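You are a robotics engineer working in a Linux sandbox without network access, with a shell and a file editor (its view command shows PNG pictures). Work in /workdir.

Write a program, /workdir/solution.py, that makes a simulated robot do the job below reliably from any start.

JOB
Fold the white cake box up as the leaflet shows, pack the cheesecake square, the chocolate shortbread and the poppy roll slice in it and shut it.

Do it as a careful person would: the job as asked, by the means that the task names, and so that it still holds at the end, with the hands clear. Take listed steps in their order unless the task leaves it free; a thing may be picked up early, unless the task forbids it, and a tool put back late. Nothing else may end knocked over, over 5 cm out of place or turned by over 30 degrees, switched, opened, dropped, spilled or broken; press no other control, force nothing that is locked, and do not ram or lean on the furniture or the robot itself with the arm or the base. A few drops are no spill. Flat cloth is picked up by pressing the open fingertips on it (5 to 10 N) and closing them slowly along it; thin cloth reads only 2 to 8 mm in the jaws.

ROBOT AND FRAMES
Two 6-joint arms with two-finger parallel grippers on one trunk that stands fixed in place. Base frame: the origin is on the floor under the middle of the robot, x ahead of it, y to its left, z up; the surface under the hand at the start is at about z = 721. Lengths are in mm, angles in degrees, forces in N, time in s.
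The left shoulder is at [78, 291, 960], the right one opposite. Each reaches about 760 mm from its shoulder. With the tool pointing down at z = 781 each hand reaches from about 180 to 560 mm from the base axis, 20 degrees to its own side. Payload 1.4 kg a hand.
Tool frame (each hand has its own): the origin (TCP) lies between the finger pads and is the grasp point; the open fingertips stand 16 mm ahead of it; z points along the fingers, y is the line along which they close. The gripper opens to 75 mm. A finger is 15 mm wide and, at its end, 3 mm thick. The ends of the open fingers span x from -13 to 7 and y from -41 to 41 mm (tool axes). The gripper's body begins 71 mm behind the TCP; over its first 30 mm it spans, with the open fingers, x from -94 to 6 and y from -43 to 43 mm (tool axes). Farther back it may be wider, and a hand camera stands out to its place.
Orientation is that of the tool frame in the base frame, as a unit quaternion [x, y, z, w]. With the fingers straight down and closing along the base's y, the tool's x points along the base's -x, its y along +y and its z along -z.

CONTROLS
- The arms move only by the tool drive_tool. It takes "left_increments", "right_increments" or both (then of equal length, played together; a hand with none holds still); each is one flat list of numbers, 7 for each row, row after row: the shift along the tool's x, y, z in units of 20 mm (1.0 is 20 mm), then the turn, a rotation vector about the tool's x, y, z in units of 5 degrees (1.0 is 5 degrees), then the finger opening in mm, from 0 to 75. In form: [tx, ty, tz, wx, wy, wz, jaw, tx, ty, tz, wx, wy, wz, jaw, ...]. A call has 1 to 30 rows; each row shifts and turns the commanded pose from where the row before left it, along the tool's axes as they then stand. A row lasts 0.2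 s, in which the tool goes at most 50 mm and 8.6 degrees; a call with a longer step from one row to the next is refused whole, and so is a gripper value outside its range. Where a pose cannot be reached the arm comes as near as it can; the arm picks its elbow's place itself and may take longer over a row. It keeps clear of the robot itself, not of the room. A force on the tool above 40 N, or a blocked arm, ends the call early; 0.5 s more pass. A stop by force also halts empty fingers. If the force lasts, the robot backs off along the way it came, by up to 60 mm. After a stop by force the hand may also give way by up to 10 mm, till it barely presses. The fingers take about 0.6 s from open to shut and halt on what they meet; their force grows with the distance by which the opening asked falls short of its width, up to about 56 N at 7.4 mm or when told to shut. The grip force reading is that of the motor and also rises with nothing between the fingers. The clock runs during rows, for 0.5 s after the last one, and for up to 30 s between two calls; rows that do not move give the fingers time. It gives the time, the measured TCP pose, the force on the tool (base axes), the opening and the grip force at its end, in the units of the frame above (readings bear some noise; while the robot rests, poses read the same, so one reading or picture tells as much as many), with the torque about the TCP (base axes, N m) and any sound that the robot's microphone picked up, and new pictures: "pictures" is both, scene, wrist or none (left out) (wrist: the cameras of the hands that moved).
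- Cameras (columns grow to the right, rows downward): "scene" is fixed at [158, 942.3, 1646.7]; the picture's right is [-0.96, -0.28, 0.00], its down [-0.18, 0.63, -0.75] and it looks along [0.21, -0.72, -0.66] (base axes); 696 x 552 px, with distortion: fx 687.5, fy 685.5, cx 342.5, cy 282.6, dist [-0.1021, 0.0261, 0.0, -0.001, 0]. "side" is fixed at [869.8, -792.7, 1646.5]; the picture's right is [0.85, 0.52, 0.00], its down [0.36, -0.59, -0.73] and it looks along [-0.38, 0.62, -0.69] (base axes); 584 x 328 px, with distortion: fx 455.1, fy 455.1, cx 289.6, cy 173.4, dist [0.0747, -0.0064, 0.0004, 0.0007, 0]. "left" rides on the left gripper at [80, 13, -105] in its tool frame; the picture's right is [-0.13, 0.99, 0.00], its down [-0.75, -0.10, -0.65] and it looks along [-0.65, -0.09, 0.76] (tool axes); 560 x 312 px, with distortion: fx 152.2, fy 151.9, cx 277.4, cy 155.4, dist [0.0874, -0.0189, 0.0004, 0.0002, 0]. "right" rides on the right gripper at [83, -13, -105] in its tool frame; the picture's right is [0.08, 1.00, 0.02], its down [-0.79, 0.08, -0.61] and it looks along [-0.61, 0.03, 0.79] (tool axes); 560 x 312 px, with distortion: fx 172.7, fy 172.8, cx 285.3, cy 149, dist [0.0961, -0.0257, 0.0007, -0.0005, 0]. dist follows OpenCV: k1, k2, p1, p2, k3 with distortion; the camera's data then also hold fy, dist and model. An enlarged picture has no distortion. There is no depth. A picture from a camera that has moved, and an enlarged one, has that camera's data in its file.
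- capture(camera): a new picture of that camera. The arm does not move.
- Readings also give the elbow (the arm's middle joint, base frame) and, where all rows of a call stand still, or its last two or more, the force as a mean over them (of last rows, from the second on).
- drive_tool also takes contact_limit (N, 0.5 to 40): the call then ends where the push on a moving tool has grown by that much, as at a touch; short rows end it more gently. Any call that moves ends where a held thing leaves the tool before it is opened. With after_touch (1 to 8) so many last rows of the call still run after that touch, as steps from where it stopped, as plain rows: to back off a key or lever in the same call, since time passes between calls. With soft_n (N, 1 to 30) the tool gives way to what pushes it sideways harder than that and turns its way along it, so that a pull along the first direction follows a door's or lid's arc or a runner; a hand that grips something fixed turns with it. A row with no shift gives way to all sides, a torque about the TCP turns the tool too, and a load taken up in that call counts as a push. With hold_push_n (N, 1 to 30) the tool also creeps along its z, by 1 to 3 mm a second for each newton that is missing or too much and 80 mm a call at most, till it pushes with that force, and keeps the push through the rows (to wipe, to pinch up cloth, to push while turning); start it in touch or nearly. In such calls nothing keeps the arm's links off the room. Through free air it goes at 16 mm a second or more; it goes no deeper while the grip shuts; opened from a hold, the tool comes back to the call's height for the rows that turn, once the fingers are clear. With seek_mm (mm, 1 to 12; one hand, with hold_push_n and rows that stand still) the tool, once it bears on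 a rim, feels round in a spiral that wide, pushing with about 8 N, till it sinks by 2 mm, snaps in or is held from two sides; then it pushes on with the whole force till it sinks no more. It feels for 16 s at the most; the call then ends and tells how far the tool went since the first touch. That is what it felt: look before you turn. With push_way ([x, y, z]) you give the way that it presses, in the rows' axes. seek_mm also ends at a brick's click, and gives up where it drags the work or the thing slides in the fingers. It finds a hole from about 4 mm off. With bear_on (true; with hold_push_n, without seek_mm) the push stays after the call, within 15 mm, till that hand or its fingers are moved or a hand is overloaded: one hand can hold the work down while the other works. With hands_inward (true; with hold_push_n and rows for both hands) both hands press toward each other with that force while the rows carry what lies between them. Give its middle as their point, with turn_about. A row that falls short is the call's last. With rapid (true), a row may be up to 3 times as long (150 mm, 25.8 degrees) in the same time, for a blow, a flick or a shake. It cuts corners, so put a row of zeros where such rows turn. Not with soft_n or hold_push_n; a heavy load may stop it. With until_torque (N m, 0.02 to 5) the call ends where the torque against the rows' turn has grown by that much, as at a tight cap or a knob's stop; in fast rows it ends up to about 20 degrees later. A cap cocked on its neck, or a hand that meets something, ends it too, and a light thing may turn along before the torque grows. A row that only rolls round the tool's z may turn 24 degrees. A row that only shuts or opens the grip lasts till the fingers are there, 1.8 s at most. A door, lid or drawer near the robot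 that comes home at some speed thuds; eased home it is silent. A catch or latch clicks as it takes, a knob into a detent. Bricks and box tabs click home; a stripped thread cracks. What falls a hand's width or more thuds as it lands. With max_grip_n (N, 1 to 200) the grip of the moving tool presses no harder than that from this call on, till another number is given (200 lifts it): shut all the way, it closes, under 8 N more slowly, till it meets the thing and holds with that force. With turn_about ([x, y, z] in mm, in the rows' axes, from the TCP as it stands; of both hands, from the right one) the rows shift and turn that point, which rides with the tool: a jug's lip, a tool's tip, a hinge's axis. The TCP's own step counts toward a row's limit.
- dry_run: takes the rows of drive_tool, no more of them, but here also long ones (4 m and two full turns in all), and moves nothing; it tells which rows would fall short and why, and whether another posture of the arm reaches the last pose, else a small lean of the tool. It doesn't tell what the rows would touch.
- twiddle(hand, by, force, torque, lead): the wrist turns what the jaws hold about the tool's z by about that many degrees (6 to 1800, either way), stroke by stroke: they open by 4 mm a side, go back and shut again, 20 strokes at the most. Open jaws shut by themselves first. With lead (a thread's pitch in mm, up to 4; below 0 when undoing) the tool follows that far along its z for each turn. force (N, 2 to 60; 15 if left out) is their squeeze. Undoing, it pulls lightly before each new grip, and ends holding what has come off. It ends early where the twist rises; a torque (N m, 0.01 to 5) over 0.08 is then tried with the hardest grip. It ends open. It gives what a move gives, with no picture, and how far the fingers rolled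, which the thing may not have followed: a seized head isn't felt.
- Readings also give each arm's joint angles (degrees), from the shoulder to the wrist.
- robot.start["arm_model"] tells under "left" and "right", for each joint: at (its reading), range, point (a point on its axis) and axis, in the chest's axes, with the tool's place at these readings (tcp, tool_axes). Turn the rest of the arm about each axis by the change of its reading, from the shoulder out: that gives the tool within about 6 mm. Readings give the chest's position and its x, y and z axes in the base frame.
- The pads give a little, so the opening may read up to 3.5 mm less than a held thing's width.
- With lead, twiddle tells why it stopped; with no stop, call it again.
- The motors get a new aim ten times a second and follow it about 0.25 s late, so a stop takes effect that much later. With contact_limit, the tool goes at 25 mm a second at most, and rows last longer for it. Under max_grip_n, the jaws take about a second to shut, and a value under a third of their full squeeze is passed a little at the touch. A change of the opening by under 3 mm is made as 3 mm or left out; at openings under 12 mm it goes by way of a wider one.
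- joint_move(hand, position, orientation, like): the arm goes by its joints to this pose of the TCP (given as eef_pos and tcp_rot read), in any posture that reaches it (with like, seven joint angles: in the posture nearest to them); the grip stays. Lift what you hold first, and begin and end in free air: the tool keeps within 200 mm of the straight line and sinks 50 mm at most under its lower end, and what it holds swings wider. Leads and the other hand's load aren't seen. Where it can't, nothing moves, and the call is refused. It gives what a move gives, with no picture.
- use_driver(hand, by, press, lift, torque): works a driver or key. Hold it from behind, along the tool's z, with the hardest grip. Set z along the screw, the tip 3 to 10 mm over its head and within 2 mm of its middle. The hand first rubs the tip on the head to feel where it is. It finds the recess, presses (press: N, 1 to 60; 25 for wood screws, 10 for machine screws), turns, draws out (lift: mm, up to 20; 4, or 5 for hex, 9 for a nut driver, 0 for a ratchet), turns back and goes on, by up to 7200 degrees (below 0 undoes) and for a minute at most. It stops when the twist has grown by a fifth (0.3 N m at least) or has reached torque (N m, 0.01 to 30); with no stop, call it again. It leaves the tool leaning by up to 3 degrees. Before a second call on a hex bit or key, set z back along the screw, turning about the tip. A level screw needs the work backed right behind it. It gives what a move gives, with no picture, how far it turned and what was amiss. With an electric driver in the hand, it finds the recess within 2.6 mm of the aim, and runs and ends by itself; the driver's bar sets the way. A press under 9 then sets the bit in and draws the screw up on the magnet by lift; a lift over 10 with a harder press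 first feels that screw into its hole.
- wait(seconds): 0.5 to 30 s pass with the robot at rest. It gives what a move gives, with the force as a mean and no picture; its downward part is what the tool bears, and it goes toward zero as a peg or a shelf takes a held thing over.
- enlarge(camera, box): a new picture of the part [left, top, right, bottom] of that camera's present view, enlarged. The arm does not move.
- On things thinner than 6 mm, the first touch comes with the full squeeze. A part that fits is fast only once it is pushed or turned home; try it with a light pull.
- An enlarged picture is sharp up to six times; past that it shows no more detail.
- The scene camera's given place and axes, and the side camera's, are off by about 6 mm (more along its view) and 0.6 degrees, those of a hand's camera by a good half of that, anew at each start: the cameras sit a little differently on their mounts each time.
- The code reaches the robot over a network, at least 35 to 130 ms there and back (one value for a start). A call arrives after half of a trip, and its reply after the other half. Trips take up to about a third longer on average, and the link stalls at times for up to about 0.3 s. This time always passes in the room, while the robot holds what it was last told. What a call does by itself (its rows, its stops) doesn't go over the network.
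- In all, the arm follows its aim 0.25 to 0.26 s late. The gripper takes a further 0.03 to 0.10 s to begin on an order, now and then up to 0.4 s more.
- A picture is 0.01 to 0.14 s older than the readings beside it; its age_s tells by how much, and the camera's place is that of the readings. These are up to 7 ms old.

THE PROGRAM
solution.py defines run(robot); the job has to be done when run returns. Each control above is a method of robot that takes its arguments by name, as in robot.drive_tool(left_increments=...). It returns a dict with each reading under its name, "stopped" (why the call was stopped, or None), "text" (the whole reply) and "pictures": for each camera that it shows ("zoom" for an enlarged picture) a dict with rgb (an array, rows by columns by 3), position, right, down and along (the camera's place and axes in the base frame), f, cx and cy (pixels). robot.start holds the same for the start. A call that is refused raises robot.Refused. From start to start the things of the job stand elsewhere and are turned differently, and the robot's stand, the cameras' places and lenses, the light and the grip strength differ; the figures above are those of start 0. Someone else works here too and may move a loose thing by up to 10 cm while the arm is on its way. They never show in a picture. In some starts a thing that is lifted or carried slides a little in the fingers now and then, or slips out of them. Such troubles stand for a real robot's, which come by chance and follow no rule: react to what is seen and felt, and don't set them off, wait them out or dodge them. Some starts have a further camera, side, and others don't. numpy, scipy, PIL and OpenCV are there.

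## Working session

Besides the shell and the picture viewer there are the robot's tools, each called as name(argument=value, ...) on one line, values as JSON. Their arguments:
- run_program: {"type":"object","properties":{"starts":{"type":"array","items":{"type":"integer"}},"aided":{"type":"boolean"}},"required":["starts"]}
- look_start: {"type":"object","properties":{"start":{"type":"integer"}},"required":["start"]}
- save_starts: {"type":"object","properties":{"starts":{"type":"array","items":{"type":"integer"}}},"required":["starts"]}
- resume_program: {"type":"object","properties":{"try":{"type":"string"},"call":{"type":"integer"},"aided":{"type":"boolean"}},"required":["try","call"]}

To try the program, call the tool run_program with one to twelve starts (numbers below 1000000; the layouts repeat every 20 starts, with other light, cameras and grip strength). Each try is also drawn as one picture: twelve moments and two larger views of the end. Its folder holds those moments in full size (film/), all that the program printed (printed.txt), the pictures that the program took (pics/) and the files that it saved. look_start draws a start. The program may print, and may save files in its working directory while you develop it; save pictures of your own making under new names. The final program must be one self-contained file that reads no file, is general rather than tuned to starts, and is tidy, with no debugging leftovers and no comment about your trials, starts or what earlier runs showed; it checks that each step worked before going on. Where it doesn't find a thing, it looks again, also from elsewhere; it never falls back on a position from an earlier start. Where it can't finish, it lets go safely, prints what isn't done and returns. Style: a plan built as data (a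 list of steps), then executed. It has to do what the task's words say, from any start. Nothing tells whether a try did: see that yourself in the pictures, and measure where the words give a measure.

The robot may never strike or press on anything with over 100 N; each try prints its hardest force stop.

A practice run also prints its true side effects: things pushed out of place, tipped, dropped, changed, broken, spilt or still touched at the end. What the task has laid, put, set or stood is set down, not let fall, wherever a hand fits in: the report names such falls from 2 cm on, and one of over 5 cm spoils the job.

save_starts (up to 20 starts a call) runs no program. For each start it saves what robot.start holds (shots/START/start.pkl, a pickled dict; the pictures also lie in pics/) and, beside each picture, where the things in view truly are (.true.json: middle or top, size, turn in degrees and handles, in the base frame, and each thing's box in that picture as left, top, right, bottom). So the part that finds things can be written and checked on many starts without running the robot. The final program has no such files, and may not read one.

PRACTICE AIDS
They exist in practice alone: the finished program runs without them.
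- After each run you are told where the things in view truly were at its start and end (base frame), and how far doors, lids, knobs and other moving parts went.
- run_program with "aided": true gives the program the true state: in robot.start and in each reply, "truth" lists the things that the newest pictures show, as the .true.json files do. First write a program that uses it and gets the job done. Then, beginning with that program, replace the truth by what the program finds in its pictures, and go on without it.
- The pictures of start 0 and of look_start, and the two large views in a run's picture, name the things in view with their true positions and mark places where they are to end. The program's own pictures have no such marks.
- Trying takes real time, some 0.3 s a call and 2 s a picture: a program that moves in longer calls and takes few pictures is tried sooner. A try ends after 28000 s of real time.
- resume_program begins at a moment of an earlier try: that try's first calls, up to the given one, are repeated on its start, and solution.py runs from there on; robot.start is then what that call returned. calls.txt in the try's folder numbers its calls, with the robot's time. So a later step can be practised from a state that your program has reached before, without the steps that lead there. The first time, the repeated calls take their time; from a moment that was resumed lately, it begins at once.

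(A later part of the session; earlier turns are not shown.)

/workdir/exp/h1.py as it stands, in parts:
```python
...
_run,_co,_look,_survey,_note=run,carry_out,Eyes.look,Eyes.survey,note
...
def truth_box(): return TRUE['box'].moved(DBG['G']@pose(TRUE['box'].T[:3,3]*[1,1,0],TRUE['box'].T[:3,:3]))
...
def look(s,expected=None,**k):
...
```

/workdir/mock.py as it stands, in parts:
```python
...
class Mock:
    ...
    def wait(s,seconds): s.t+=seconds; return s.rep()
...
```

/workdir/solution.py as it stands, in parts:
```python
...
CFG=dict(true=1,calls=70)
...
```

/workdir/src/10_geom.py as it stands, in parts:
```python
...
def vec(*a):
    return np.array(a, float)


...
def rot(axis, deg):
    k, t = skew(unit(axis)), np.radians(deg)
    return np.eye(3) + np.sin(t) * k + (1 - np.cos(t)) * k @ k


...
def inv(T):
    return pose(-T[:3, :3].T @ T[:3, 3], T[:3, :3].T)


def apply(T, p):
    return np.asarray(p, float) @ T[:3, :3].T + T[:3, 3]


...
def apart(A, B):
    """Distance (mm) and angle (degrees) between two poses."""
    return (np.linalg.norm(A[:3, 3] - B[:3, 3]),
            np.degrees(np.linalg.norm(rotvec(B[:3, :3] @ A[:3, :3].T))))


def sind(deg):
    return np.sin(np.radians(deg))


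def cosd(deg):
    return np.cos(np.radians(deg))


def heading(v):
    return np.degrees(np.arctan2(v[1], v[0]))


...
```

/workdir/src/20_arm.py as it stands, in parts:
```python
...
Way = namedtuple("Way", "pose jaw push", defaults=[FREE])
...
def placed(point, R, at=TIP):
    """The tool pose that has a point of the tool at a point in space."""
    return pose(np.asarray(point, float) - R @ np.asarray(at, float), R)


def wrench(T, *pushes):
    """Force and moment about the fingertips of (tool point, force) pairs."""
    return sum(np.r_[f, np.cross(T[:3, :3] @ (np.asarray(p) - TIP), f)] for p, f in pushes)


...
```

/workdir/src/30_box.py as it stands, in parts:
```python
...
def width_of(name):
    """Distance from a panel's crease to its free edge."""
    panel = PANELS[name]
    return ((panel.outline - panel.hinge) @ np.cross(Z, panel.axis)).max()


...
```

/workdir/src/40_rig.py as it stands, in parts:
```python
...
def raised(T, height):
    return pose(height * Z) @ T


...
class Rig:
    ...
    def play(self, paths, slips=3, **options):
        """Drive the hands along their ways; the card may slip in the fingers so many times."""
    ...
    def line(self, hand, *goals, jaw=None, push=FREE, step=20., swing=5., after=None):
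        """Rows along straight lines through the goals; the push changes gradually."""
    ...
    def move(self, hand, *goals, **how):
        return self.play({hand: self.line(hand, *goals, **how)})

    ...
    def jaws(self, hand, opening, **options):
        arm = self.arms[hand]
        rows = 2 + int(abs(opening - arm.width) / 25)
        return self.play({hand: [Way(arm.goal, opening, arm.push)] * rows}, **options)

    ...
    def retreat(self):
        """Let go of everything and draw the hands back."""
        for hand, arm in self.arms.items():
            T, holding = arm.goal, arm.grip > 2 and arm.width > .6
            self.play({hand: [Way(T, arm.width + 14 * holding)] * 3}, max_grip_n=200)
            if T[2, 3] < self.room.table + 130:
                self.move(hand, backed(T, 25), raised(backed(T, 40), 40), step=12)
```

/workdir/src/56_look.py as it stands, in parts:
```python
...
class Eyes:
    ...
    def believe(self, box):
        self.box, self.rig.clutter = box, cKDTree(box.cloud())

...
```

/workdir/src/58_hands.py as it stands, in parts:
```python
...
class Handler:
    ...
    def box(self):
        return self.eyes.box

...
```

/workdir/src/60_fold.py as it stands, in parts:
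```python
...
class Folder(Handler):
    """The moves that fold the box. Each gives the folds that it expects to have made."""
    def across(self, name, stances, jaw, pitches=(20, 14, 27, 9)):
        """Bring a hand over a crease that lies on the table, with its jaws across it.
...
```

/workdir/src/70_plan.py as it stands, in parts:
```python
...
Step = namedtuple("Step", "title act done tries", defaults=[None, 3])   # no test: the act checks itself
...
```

```bash
cd /workdir && cat > exp/x1.py <<'EOF'
def bite(self,name,roll=11,ramp=0.,first=2,of=2,press=16,shut=67,step=4):
    rig, length = self.rig, width_of(name); b0=self.box.T
    hand, H, R, finger = self.across(name, (((length - 27, 0, 68), -5), ((length - 27, 0, 2), -5), ((length - 42, 0, 25), 40)), 75)
    arm, fold = rig.arms[hand], 0; b0=TRUE['box'].T
    reach, height = length * cosd(fold), length * sind(fold)
    def stance(point, tilt, at): return H @ placed(point, rot(-Y, tilt) @ R, at)
    outer, inner, inward = finger(75), finger(-75), -H[:3, 0]
    rig.move(hand, stance([reach + 9, 0, 12], -5, outer))
    rig.move(hand, stance([reach + 9, 0, -2], -5, outer), step=5)
    goal = reach - 3
    for _ in range(4):
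        T = stance([goal, 0, -2], -5, outer)
        rig.move(hand, T, step=3, push=wrench(T, (outer, inward - Z)))
        short = apply(inv(H) @ arm.pose, outer)[0] - (reach - 2)
        if short < 0: break
        goal -= short + 2
    T = stance(apply(inv(H) @ arm.pose, outer) * [1, 1, 0] - 2 * Z, -1.2, outer)
    rig.move(hand, T, swing=2, push=wrench(T, (outer, inward - 2 * Z)))
    rig.move(hand, T, push=wrench(T, (outer, inward - of * Z), (inner, -press * Z)))
    rig.jaws(hand, shut); r=[arm.width,arm.grip,TRUE['box'].folds[name]]
    pin = apply(inv(H) @ arm.pose, finger(-arm.width)) * [1, 1, 0]
    behind, ways, top = arm.width - reach, [], fold
    for angle in np.arange(fold + step, 100, step):
        edge = vec(behind + length * cosd(angle), length * sind(angle))
        width = np.sqrt(edge @ edge - height ** 2)
        tilt = heading(edge) - heading((width, height))
        if tilt <= roll:
            T, top = stance(pin, tilt - 1.2, finger(-width)), angle
            ways.append(Way(T, min(shut, width - first - ramp*(angle-fold)/4), wrench(T, (finger(-width), -press * Z))))
    rig.play({hand: ways}); rig.wait(2); r+=[arm.width,arm.grip,TRUE['box'].folds[name]]
    T = stance(pin, 5, finger(-75))
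    rig.play({hand: rig.line(hand, T, jaw=75, after=ways[-1])})
    rig.move(hand, raised(T, 8), raised(T, 65)); self.eyes.look()
    return np.round(r+[TRUE['box'].folds[name],apart(b0,TRUE['box'].T)[0]]).astype(int)
def make_plan(rig,eyes):
    F=Folder(rig,eyes)
    def go():
        eyes.look=lambda *a,**k: eyes.believe(truth_box())
        for k in range(3):
            for i,v in enumerate(CFG['V']):
                for name in ('near side','far side'):
                    try: _note('BITE',i,name[0],bite(F,name,**v))
                    except Failure as f: _note('BITE',i,name[0],str(f)[:70]); rig.retreat(); eyes.look()
        raise SystemExit
    return [[Step('x',go)]]*3
EOF
sed -i 's|^s+=f"CFG|import os\nif os.environ.get("X"): s+=open(f"/workdir/exp/{os.environ[chr(88)]}.py").read()\ns+=f"CFG|' mk
X=x1 ./mk 'true=1,V=[{},dict(ramp=.8,first=2.5,shut=69),dict(ramp=.8,first=2.5,shut=69,of=5),dict(ramp=.8,first=2.5,shut=69,press=11)]' 051 35 && python3 mock.py 13 | tail -3
```

```text
calls 287 sim 513 cpu 4
```

resume_program(try="051_start33", call=35, aided=true)

```text
start 33: the program ran to its end; ended at 544 s after 279 calls; force stops 0; side effects: none; picture: runs/053_start33/film.png
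truly, at the start (base frame, mm): white cake box middle [345.0, 120.0, 721.0], turned 155.0 degrees; cheesecake square middle [375.0, -227.0, 733.0], turned -51.0 degrees; white cake box inside top [344.0, 119.0, 722.0], turned 155.0 degrees; chocolate shortbread middle [541.0, -11.0, 733.0], turned -112.0 degrees; poppy roll slice middle [590.0, 154.0, 731.0], turned -14.0 degrees; white cake box left lid wing middle [340.0, -134.0, 721.0], turned to 0.0 degrees (shut 90.0, open 0.0); white cake box lid middle [248.0, -87.0, 721.0], turned to 0.0 degrees (shut 90.0, open 0.0); white cake box left back ear middle [397.0, -32.0, 721.0], turned to 0.0 degrees (shut 90.0, open 0.0); white cake box right side middle [244.0, 167.0, 721.0], turned to 0.0 degrees (shut 90.0, open 0.0); white cake box back wall middle [296.0, 15.0, 721.0], turned to -0.0 degrees (shut 90.0, open 0.0); white cake box lid flap middle [203.0, -184.0, 721.0], turned to 0.0 degrees (shut 90.0, open 0.0); white cake box right back ear middle [195.0, 63.0, 721.0], turned to 0.0 degrees (shut 90.0, open 0.0); white cake box front wall middle [394.0, 224.0, 721.0], turned to -0.0 degrees (shut 90.0, open 0.0); white cake box left side middle [446.0, 72.0, 721.0], turned to -0.0 degrees (shut 90.0, open 0.0); white cake box right front ear middle [293.0, 273.0, 721.0], turned to -0.0 degrees (shut 90.0, open 0.0); white cake box right lid wing middle [153.0, -46.0, 721.0], turned to 0.0 degrees (shut 90.0, open 0.0)
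truly, at the end (base frame, mm): white cake box middle [352.0, 91.0, 721.0], turned 149.0 degrees; cheesecake square middle [375.0, -227.0, 733.0], turned -51.0 degrees; white cake box inside top [352.0, 90.0, 722.0], turned 149.0 degrees; chocolate shortbread middle [541.0, -11.0, 733.0], turned -112.0 degrees; poppy roll slice middle [590.0, 154.0, 731.0], turned -14.0 degrees; white cake box left back ear middle [389.0, -65.0, 722.0], turned to 0.1 degrees (shut 90.0, open 0.0); white cake box left side middle [449.0, 33.0, 722.0], turned to 0.0 degrees (shut 90.0, open 0.0); white cake box back wall middle [293.0, -9.0, 721.0], turned to -0.0 degrees (shut 90.0, open 0.0); white cake box left lid wing middle [322.0, -161.0, 722.0], turned to 0.0 degrees (shut 90.0, open 0.0); white cake box left front ear middle [508.0, 133.0, 722.0], turned to 0.0 degrees (shut 90.0, open 0.0); white cake box lid middle [236.0, -105.0, 721.0], turned to -0.0 degrees (shut 90.0, open 0.0); white cake box front wall middle [412.0, 190.0, 722.0], turned to 0.1 degrees (shut 90.0, open 0.0); white cake box right back ear middle [198.0, 49.0, 722.0], turned to 0.1 degrees (shut 90.0, open 0.0); white cake box right side middle [256.0, 148.0, 722.0], turned to 0.0 degrees (shut 90.0, open 0.0); white cake box wall top middle [426.0, 214.0, 722.0], turned to 0.0 degrees (shut 90.0, open 0.0); fork middle [115.0, -506.0, 767.0], turned -14.0 degrees
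truly, parts that move: white cake box left lid wing turns from 90 (shut) to 0 (open) degrees: 0 at the start, 0 to 0 on the way, 0 at the end; white cake box lid turns from 90 (shut) to 0 (open) degrees: 0 at the start, -0.1 to 0 on the way, -0 at the end; white cake box left back ear turns from 90 (shut) to 0 (open) degrees: 0 at the start, 0 to 0.2 on the way, 0.1 at the end; white cake box right side turns from 90 (shut) to 0 (open) degrees: 0 at the start, 0 to 11.9 on the way, 0 at the end; white cake box back wall turns from 90 (shut) to 0 (open) degrees: -0 at the start, -0 to 0.1 on the way, -0 at the end; white cake box lid flap turns from 90 (shut) to 0 (open) degrees: 0 at the start, 0 to 0 on the way, 0 at the end; white cake box right back ear turns from 90 (shut) to 0 (open) degrees: 0 at the start, 0 to 0.2 on the way, 0.1 at the end; white cake box front wall turns from 90 (shut) to 0 (open) degrees: -0 at the start, -0 to 0.3 on the way, 0.1 at the end
```

```bash
cd /workdir && grep BITE runs/053*/log.txt | sort -s -k2,3 | tr -s ' '; grep -m1 -B12 'BITE 0 n' runs/053*/log.txt | cut -c1-100
```

```text
BITE 0 f [68 8 0 66 0 0 0 10]
BITE 0 f [68 7 1 68 5 13 0 10]
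BITE 0 f [69 9 0 68 6 14 0 13]
BITE 0 n [68 5 1 65 0 0 0 16]
BITE 0 n [68 6 1 65 0 0 0 13]
BITE 0 n [68 9 0 66 0 0 0 9]
BITE 1 f [70 8 0 65 0 0 0 11]
BITE 1 f [71 8 0 66 0 0 0 12]
BITE 1 f [71 8 0 67 7 14 0 11]
BITE 1 n [70 3 0 65 0 1 1 14]
BITE 1 n [70 4 0 66 7 11 0 11]
BITE 1 n [70 3 0 65 7 11 0 13]
BITE 2 f [71 10 0 65 0 0 0 8]
BITE 2 f [71 10 0 67 8 13 0 7]
BITE 2 f [71 10 0 68 5 13 0 7]
BITE 2 n [69 3 1 66 6 12 0 14]
BITE 2 n [71 10 0 67 8 12 0 15]
BITE 2 n [71 10 0 67 8 11 0 11]
BITE 3 f [71 5 0 66 0 0 0 16]
BITE 3 f [70 5 1 65 4 13 0 9]
BITE 3 f [70 7 0 64 0 0 0 11]
BITE 3 n [70 4 0 64 0 0 0 18]
BITE 3 n [70 5 0 64 0 0 0 8]
BITE 3 n [70 4 0 65 0 0 0 7]
chosen [('left', (-0.35, 1, 20))]
    #36 l[-114 31 68] e[-3 1 0] w74.9 box[345,120,721]y-25t0  
    #37 l[-112 26 17] e[-2 1 -1] w74.9  
    #38 l[-113 25 3] e[-3 0 0] w74.9  
    #39 l[-102 26 4] e[-4 2 0] w74.9  
    #40 l[-94 27 4] e[-1 2 0] w74.9 box[350,117,722]y-26t0  
    #41 l[-86 31 2] e[8 4 2] w74.9 box[358,113,722]y-28t0  
    #42 l[-86 33 1] e[8 6 0] w74.9 box[358,114,721]y-28t0  
    #43 l[-88 33 1] e[6 6 -0] w67.6 g5 box[358,113,721]y-28t0 sN=1  
    #44 l[-87 34 6] e[-0 -0 -1] w64.2 sN=0  
    #46 l[-92 34 6] e[-1 -0 1] w74.9 box[359,113,721]y-28t0  
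    #47 l[-93 34 70] e[-2 -0 0] w74.9  
BITE 0 n [68  5  1 65  0  0  0 16]
```

```bash
cd /workdir && ls && wc -l src/*.py exp/*.py && cat mk
```

```text
__pycache__
cal1.py
cal2.py
ck
d.pkl
ed.py
exp
fing.py
fm.py
ident.py
ident2.py
last
lg
log.txt
mall.py
mk
mkck.py
mock.py
mont.py
mos.py
off.py
old
pics
probe.pkl
rec.pkl
runs
shots
solution.py
src
start0
summ.py
t.py
topmap.py
   111 src/10_geom.py
   189 src/20_arm.py
   145 src/30_box.py
    40 src/35_room.py
   207 src/40_rig.py
   122 src/50_view.py
    99 src/52_eyes.py
   111 src/54_room.py
   101 src/56_look.py
   223 src/58_hands.py
   314 src/60_fold.py
    62 src/65_pack.py
    71 src/70_plan.py
    53 exp/dbg.py
    21 exp/e1.py
    12 exp/e10.py
    15 exp/e2.py
    24 exp/e3.py
    26 exp/e4.py
    27 exp/e5.py
    32 exp/e6.py
    45 exp/e7.py
    48 exp/e8.py
    31 exp/e9.py
    16 exp/f1.py
     4 exp/f2.py
    10 exp/f3.py
    19 exp/f4.py
    16 exp/f5.py
    14 exp/f6.py
    10 exp/f7.py
    19 exp/f8.py
    14 exp/f9.py
     5 exp/g1.py
    22 exp/grip.py
    49 exp/h1.py
   108 exp/lib0.py
     4 exp/nop.py
    51 exp/p1.py
    28 exp/phys.py
    69 exp/vis0.py
    45 exp/x1.py
  2632 total
#!/usr/bin/env python3
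"""mk 'CFG dict' [run call]"""
import sys,glob,pickle,base64
s=''.join(open(f).read() for f in sorted(glob.glob('/workdir/src/*.py'))+['/workdir/exp/dbg.py','/workdir/exp/h1.py'])
ck=None
if len(sys.argv)>2: ck=base64.b64encode(pickle.load(open(glob.glob(f'/workdir/runs/{sys.argv[2]}*/d.pkl')[0],'rb'))['cks'][int(sys.argv[3])]).decode()
import os
if os.environ.get("X"): s+=open(f"/workdir/exp/{os.environ[chr(88)]}.py").read()
s+=f"CFG=dict({sys.argv[1] if len(sys.argv)>1 else ''})\nCK={ck!r}\n"; compile(s,'solution.py','exec'); open('/workdir/solution.py','w').write(s)
```

```bash
cd /workdir && cat src/60_fold.py && cat exp/x1.py
```

```text
# ---------------------------------------------------------------- folding

PRESS = 16.                                         # newtons that pin the card down
CREASE_TIME = 5.                                    # seconds for a held fold to take its set
LENGTHWISE = list(product((180, 0), (0, -15, 15, -30, 30)))     # azimuths and pitches with the jaws along the box


def rest_after(angle):
    """The angle to which a crease springs back."""
    return max(0., .64 * (angle - 13))


def shut_to(angle):
    """The box in its own frame, with the back wall upright and the lid at an angle."""
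    return FLAT.folded({"back wall": 90, "lid": angle})


def lengthwise(ways, jaw):
    """Options for the lists of ways that a function gives for an azimuth and a pitch."""
    for detail in LENGTHWISE:
        poses = [way.pose for part in ways(*detail) for way in part]
        yield from (Option(hand, poses, jaw, detail) for hand in HANDS)


class Folder(Handler):
    """The moves that fold the box. Each gives the folds that it expects to have made."""

    def across(self, name, stances, jaw, pitches=(20, 14, 27, 9)):
        """Bring a hand over a crease that lies on the table, with its jaws across it.

        Gives the hand, the crease's frame, the tool's turn in it, and the outer fingertip by the opening."""
        options = [Option(hand, [H @ placed(p, rot(-Y, tilt) @ R) for p, tilt in stances], jaw, (along, way, pitch))
                   for pitch, along, way in product(pitches, (0, .35, -.35, .7, -.7), (1, -1))
                   for H, R in [self.edge_frame(name, along, way, pitch)] for hand in HANDS]
        (hand, _, _, (along, way, pitch)), = self.prepare(self.clear(options, 0, family(name) + ["lid"]))
        return hand, *self.edge_frame(name, along, way, pitch), lambda jaw: vec(HEEL * np.sign(pitch), way * jaw / 2, 16)

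    def prise(self, name):
        """Lift a lying panel: one fingertip pins the card down, the other pad rolls the edge up."""
        rig, length = self.rig, width_of(name)
        roll = 24 if self.box.folds[name] < 4 else 40
        hand, H, R, finger = self.across(name, (((length - 27, 0, 68), -5), ((length - 27, 0, 2), -5),
                                                ((length - 42, 0, 25), 40)), 73)
        arm, fold = rig.arms[hand], self.box.folds[name]
        reach, height = length * cosd(fold), length * sind(fold)

        def stance(point, tilt, at):
            return H @ placed(point, rot(-Y, tilt) @ R, at)

        outer, inner, inward = finger(73), finger(-73), -H[:3, 0]
        rig.move(hand, stance([reach + 9, 0, 12], -5, outer))
        rig.move(hand, stance([reach + 9, 0, -2], -5, outer), step=5)
        goal = reach - 3
        for _ in range(4):
            T = stance([goal, 0, -2], -5, outer)
            rig.move(hand, T, step=3, push=wrench(T, (outer, inward - Z)))
            short = apply(inv(H) @ arm.pose, outer)[0] - (reach - 2)
            if short < 0:
                break
            goal -= short + 2
        T = stance(apply(inv(H) @ arm.pose, outer) * [1, 1, 0] - 2 * Z, -1.2, outer)
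        rig.move(hand, T, swing=2, push=wrench(T, (outer, inward - 2 * Z)))
        rig.move(hand, T, push=wrench(T, (outer, inward - 2 * Z), (inner, -PRESS * Z)))
        rig.jaws(hand, 67)
        pin = apply(inv(H) @ arm.pose, finger(-arm.width)) * [1, 1, 0]
        behind, ways, top = arm.width - reach, [], fold
        for angle in np.arange(fold + 4, 100, 4):
            edge = vec(behind + length * cosd(angle), length * sind(angle))
            width = np.sqrt(edge @ edge - height ** 2)
            tilt = heading(edge) - heading((width, height))
            if tilt <= roll:
                T, top = stance(pin, tilt - 1.2, finger(-width)), angle
                ways.append(Way(T, min(67, width - 2), wrench(T, (finger(-width), -PRESS * Z))))
        rig.play({hand: ways})
        rig.wait(2)
        T = stance(pin, 5, finger(-75))
        rig.play({hand: ways[::-2] + rig.line(hand, T, jaw=75, after=ways[0])})
        rig.move(hand, raised(T, 8), raised(T, 65))
        return {name: rest_after(top)}

    def stand(self, name, angle):
        """Gather a half-raised panel into the jaws and crease it well past upright."""
        rig, heel = self.rig, vec(HEEL, 0, 16)
        wide = min(75, WALL * cosd(self.box.folds[name]) + 30)
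        hand, H, R, _ = self.across(name, (((.36 * wide, 0, 77), 0), ((.36 * wide, 0, 6), 0), ((0, 0, 26), angle - 90)), wide)

        def astride(width, height):
            return H @ placed([.36 * width, 0, height], R, heel)

        rig.move(hand, astride(wide, 15), astride(wide, 4))
        rig.play({hand: [Way(astride(w, 4), w) for w in (*np.linspace(wide, 0, 12), 0, 0)]})
        T = H @ about(np.zeros(3), rot(-Y, angle - 90)) @ inv(H) @ astride(
            0, max(3, apply(inv(H) @ rig.arms[hand].pose, heel)[2]))
        rig.move(hand, T, swing=4, push=wrench(T, (TIP, -3 * Z)))
        rig.wait(2)
        rig.move(hand, astride(0, 5))
        rig.play({hand: [Way(astride(w, 6), w) for w in (15, 30, 45)]})
        rig.move(hand, astride(45, 75))
        return {name: rest_after(angle - 4)}

    def overfold(self, name, force, angle):
        """Lean a standing panel in by its top and press it over, so that it springs back to upright."""
        rig, reach = self.rig, width_of(name) - 13
        hand, H, R, finger = self.across(name, (((12, 0, 80), 0), ((12, 0, 38), 0), ((-25, 0, 30), 40), ((-38, 0, 14), 40)),
                                         40, (0, 12, -12, 24, -24))
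        fold = self.box.folds[name]

        def on(bend, width, push=0., outer=True):
            at = finger(outer * width)
            T = H @ placed([reach * cosd(bend), 0, reach * sind(bend)], rot(-Y, np.clip(bend - 90, 0, 40)) @ R, at)
            return Way(T, width, wrench(T, (at, -push * Z)))

        rig.move(hand, on(fold, 40, outer=False).pose, step=12)
        rig.follow(hand, on(fold + 8, 0), on(fold + 8, 0), on(95, 0), on(110, 0, 1), on(130, 0, 4), swing=6)
        rig.follow(hand, on(134, 14, 6), on(134, 14, 6))
        rig.follow(hand, on(142, 14, force), on(angle, 14, force), step=3)
        rig.wait(CREASE_TIME)
        last = on(90, 36, outer=False)
        rig.follow(hand, on(136, 14, 6), on(130, 0, 4), on(130, 0, 4), on(110, 0, 1), on(92, 0), last, swing=7)
        rig.move(hand, raised(last.pose, 40))
        return {name: rest_after(angle - 1)}

    def pinches(self, name, grasps, legs, flip):
        """Ways to hold a panel by its faces while the box goes through some legs of shapes.

        A grasp is a point of the panel and the direction in which the fingers point there.
        With a lead, the closing jaws gather the panel into a later shape of the first leg."""
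        frames = [shape.frame(name) for leg in legs for shape in leg]
        for lead, (point, direction), hand in product((0, 2, 4), grasps, HANDS):
            z = vec(cosd(direction), sind(direction), 0)
            arc = [F @ placed([*point, 0], np.c_[np.cross(flip * Z, z), flip * Z, z]) for F in frames[lead:]]
            first = placed(legs[0][0].at(name, *point), arc[0][:3, :3], (0, -flip * min(12, 4 * lead), 16))
            yield Option(hand, [backed(first, 55), first, *arc], 56, (len(legs[0]) - lead, direction, flip, lead))

    def ear(self, name):
        """Pinch an ear and bend it far in, while the other hand holds the box down."""
        rig, (g, end) = self.rig, np.sign(PANELS[name].hinge[:2])
        keen, legs, point = g * end, self.box.legs({name: 160}, {name: 96}), (121 * g, 131 * end)
        work, hold = self.prepare(
            (option for flip, leans in ((keen, (0, 15, -12)), (-keen, (15, 6, 25)))
             for option in self.pinches(name, [(point, 90 + 90 * g + keen * lean) for lean in leans], legs, flip)),
            [*self.holds(product((0, -45 * g), (-60, -115, -180) if end > 0 else (50, -220, -290))),
             *self.handles(["front wall"] * int(end < 0), [0], 0)])
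        hand, (_, first, *arc), _, (farthest, *_) = work
        take, leave = (self.seize, self.release) if "front wall" in hold.detail else (self.hold, self.let_go)
        take(hold)
        rig.move(hand, first, step=12)
        rig.follow(hand, *[Way(arc[0], 0)] * 3)
        rig.move(hand, *arc[1:farthest], swing=7)
        rig.wait(CREASE_TIME)
        rig.move(hand, *arc[farthest:], swing=7)
        rig.jaws(hand, 36)
        rig.move(hand, backed(arc[-1], 55))
        leave(hold)
        return {name: 90}

    def front(self):
        """Raise the front wall, roll the inner wall over the ears and squeeze its tabs home."""
        rig = self.rig

        def bent(*angles):
            return FLAT.folded(dict(zip(family("front wall"), angles)))

        def ways(azimuth, pitch):
            def way(point, tilt, width, up=0.):
                at = (HEEL * np.sign(pitch), cosd(azimuth) * width / 2, 16 - up)
                return Way(self.box.T @ placed(point, rot(-X, tilt) @ downward(azimuth, pitch), at), width)

            def rolled(top, inner, height, clear):
                shape = bent(90, top, inner)
                point = shape.at("inner wall", 0, 183, -1)
                span = shape.at("front wall", 0, 89.6 + height, -1 - clear) - point
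                return way(point, np.clip(-heading(span[1:]), 0, 38), np.linalg.norm(span))

            under = [way([0, 210, z], 40, 0) for z in (60, 12, 2)]
            up = [way(bent(*a).at("inner wall", 0, 194, -4), 40, 0, 15) for a in ((5, 2, 2), (15, 7, 7), (30, 10, 10))]
            up += [way(bent(*a).at("inner wall", 0, 182, -3), 40, width) for a, width in (((56, 8, 8), 30), ((80, 7, 7), 56))]
            return under, up, [rolled(*knot) for knot in ((40, 13, 44, 4), (75, 13, 34, 4), (92, 28, 24, 3), (92, 55, 20, 2))]

        work, hold = self.prepare(lengthwise(ways, 30),
                                  self.handles(("near side", "far side"), (3, -2), 35, (0, .45, -.45, .8, -.8)))
        hand, (under, up, roll) = work.hand, ways(*work.detail)
        _, _, leaning, upright, lifted = hold.poses
        down = wrench(leaning, (TIP, -15 * Z))
        self.seize(hold)
        rig.follow(hand, *under, step=20)
        rig.move(hold.hand, lifted, step=10)
        rig.follow(hand, up[0])
        rig.follow(hold.hand, Way(leaning, 0))
        rig.move(hold.hand, leaning, push=down)
        rig.follow(hand, *up[1:])
        rig.move(hold.hand, upright, push=down)
        rig.follow(hand, *roll, step=5, swing=3)
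        self.latch(hand, downward(*work.detail), HEEL * np.sign(work.detail[1]))
        self.release(hold)
        return dict.fromkeys(family("front wall"), 90 if "click" in rig.heard else 50)

    def latch(self, hand, R, corner):
        """Squeeze the tabs along the base, then slide the inner wall down till they click."""
        rig, arm = self.rig, self.rig.arms[hand]

        def astride(height, width, jaw=None):
            return Way(self.box.T @ placed([0, 90.5 - width / 2, height], R, (corner, 0, 16)), width if jaw is None else jaw)

        rig.heard = ""
        for height, rise in ((12, 6), (8, 12), (5, 18)):
            rig.follow(hand, astride(height, 22))
            rig.follow(hand, astride(height + rise / 2, 12), *[astride(height + rise, 7, 0)] * 3)
            if arm.width < 8.5:
                rig.jaws(hand, 0, max_grip_n=8)
                T = astride(5, 7).pose
                rig.move(hand, T, push=wrench(T, (TIP, -13 * Z)))
                rig.move(hand, T)
            rig.play({hand: [astride(8, 22)] * 3}, max_grip_n=200)
            if "click" in rig.heard:
                break
        rig.move(hand, astride(75, 22).pose)

    def leaning(self, azimuth, pitch, point, tilt, force=(0, 0, 0)):
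        """The shut fingertips at a point of the box, with the hand leaning toward the box's back."""
        T = self.box.T @ placed(point, rot(X, tilt) @ downward(azimuth, pitch), (HEEL * np.sign(pitch), 0, 16))
        return Way(T, 0, wrench(T, (TIP, self.box.T[:3, :3] @ force)))

    def under_lid(self, reach, *detail):
        """Ways that take the fingertips under the lid, and ways that push it upright."""
        return ([self.leaning(*detail, [0, -reach - y, z], 45) for y, z in ((62, 85), (42, 14), (0, 10))],
                [self.leaning(*detail, FLAT.folded({"back wall": a, "lid": 12}).at("lid", 0, -reach, -4),
                              np.clip(95 - a, 20, 45)) for a in range(10, 91, 10)])

    def tippers(self):
        return self.handles(["front wall"], (0, 12), 42)

    def hoist(self, hand, hold, under, up):
        """Tip the box so that a finger gets under the lid, and push lid and back wall upright."""
        rig, (_, _, level, tipped, _) = self.rig, hold.poses
        self.seize(hold)
        rig.follow(hand, under[1], step=20)
        rig.move(hold.hand, tipped, swing=3)
        rig.follow(hand, under[2], up[0], step=15)
        rig.move(hold.hand, level, swing=3, push=wrench(level, (TIP, -6 * Z)))
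        rig.follow(hand, *up[1:], step=20)
        rig.wait(CREASE_TIME)
        self.eyes.look({"back wall": 90, "lid": 12})
        if self.box.folds["back wall"] < 70:
            raise Failure("the lid has not come up")

    def raise_back(self):
        """Crease the back wall by standing it up with the lid; then lay the lid back to work on it."""
        rig = self.rig

        def ways(*detail):
            down = [self.leaning(*detail, FLAT.folded({"back wall": a}).at("lid", 0, -333, -4), np.clip(95 - a, 20, 45))
                    for a in (85, 70, 55, 40, 25)]
            onto = [self.leaning(*detail, [0, y, z], 20) for y, z in ((-375, 125), (-350, 200), (-240, 170), (-240, 2))]
            return *self.under_lid(333, *detail), down + onto

        work, hold = self.prepare(lengthwise(ways, 0), self.tippers())
        (under, up, down), (_, _, level, _, lifted) = ways(*work.detail), hold.poses
        self.hoist(work.hand, hold, under, up)
        rig.follow(work.hand, *down, step=20)
        rig.move(hold.hand, lifted, step=10)
        rig.wait(CREASE_TIME)
        rig.move(hold.hand, level, step=10)
        self.let_go(work)
        self.release(hold)
        return {"back wall": 0, "lid": 0}

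    def shut(self):
        """One hand brings the lid over; the other bends the flap in behind the front wall."""
        rig = self.rig

        def pushing(*detail):
            over = [self.leaning(*detail, shut_to(lid).at("lid", 0, -141.6 - s, -1), tilt,
                                 90 / s * vec(0, cosd(lid), -sind(lid)))
                    for lid, s, tilt in ((22, 130, 22), (34, 110, 27), (46, 90, 33), (56, 78, 39), (68, 70, 44))]
            brace = [self.leaning(*detail, [0, y, z], 44) for y, z in ((-35, 98), (-108, 70), (-105, 40), (-92, 40))]
            return *self.under_lid(293, *detail), over, brace

        def blocking(*detail):
            return [[self.leaning(*detail, [0, y, z], -52) for y, z in ((145, 70), (110, 22), (94, 22))]]

        def tucking(azimuth, pitch):
            def astride(lid, ahead, below, lift=0, force=0):
                back = shut_to(lid).at("lid", 0, -282, -1)
                span = shut_to(lid).at("lid", 0, -313.6) + [0, ahead, -below] - back
                width = np.linalg.norm(span)
                T = self.box.T @ placed(back + lift * Z, rot(X, heading(span[1:])) @ downward(azimuth, pitch),
                                        (HEEL * np.sign(pitch), cosd(azimuth) * width / 2, 16))
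                return Way(T, width, wrench(T, (TIP, -force * self.box.T[:3, 1])))

            return ([astride(*knot) for knot in ((66, 42, 22, 50), (66, 42, 22), (69, 25, 22))],
                    [astride(*knot) for knot in ((69, -3, 22, 0, 1.5), (78, -4, 21, 0, 1.5), (82, 2, 5), (84, -10, 0), (90, -10, 0))])

        work, hold, block, tuck = self.prepare(lengthwise(pushing, 0), self.tippers(),
                                               lengthwise(blocking, 0), lengthwise(tucking, 60))
        self.hoist(work.hand, hold, *self.under_lid(293, *work.detail))
        self.release(hold)
        self.eyes.look()
        rear, (*_, over, brace) = work.hand, pushing(*work.detail)
        fore, (against,), (straddle, inward) = hold.hand, blocking(*block.detail), tucking(*tuck.detail)
        rig.follow(fore, *against, step=15)
        rig.follow(rear, *over)
        rig.move(fore, against[1].pose, against[0].pose, raised(against[0].pose, 90), straddle[0].pose)
        self.eyes.believe(self.box.folded({"lid": 67}))
        rig.follow(fore, *straddle)
        rig.follow(rear, *brace)
        for way in inward:
            rig.follow(fore, way, step=5)
        rig.wait(2 * CREASE_TIME)
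        self.let_go(tuck)
        rig.move(rear, backed(brace[-1].pose, 70))
        return {"back wall": 89, "lid": 91, "flap": 88}
def bite(self,name,roll=11,ramp=0.,first=2,of=2,press=16,shut=67,step=4):
    rig, length = self.rig, width_of(name); b0=self.box.T
    hand, H, R, finger = self.across(name, (((length - 27, 0, 68), -5), ((length - 27, 0, 2), -5), ((length - 42, 0, 25), 40)), 75)
    arm, fold = rig.arms[hand], 0; b0=TRUE['box'].T
    reach, height = length * cosd(fold), length * sind(fold)
    def stance(point, tilt, at): return H @ placed(point, rot(-Y, tilt) @ R, at)
    outer, inner, inward = finger(75), finger(-75), -H[:3, 0]
    rig.move(hand, stance([reach + 9, 0, 12], -5, outer))
    rig.move(hand, stance([reach + 9, 0, -2], -5, outer), step=5)
    goal = reach - 3
    for _ in range(4):
        T = stance([goal, 0, -2], -5, outer)
        rig.move(hand, T, step=3, push=wrench(T, (outer, inward - Z)))
        short = apply(inv(H) @ arm.pose, outer)[0] - (reach - 2)
        if short < 0: break
        goal -= short + 2
    T = stance(apply(inv(H) @ arm.pose, outer) * [1, 1, 0] - 2 * Z, -1.2, outer)
    rig.move(hand, T, swing=2, push=wrench(T, (outer, inward - 2 * Z)))
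    rig.move(hand, T, push=wrench(T, (outer, inward - of * Z), (inner, -press * Z)))
    rig.jaws(hand, shut); r=[arm.width,arm.grip,TRUE['box'].folds[name]]
    pin = apply(inv(H) @ arm.pose, finger(-arm.width)) * [1, 1, 0]
    behind, ways, top = arm.width - reach, [], fold
    for angle in np.arange(fold + step, 100, step):
        edge = vec(behind + length * cosd(angle), length * sind(angle))
        width = np.sqrt(edge @ edge - height ** 2)
        tilt = heading(edge) - heading((width, height))
        if tilt <= roll:
            T, top = stance(pin, tilt - 1.2, finger(-width)), angle
            ways.append(Way(T, min(shut, width - first - ramp*(angle-fold)/4), wrench(T, (finger(-width), -press * Z))))
    rig.play({hand: ways}); rig.wait(2); r+=[arm.width,arm.grip,TRUE['box'].folds[name]]
    T = stance(pin, 5, finger(-75))
    rig.play({hand: rig.line(hand, T, jaw=75, after=ways[-1])})
    rig.move(hand, raised(T, 8), raised(T, 65)); self.eyes.look()
    return np.round(r+[TRUE['box'].folds[name],apart(b0,TRUE['box'].T)[0]]).astype(int)
def make_plan(rig,eyes):
    F=Folder(rig,eyes)
    def go():
        eyes.look=lambda *a,**k: eyes.believe(truth_box())
        for k in range(3):
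            for i,v in enumerate(CFG['V']):
                for name in ('near side','far side'):
                    try: _note('BITE',i,name[0],bite(F,name,**v))
                    except Failure as f: _note('BITE',i,name[0],str(f)[:70]); rig.retreat(); eyes.look()
        raise SystemExit
    return [[Step('x',go)]]*3
```

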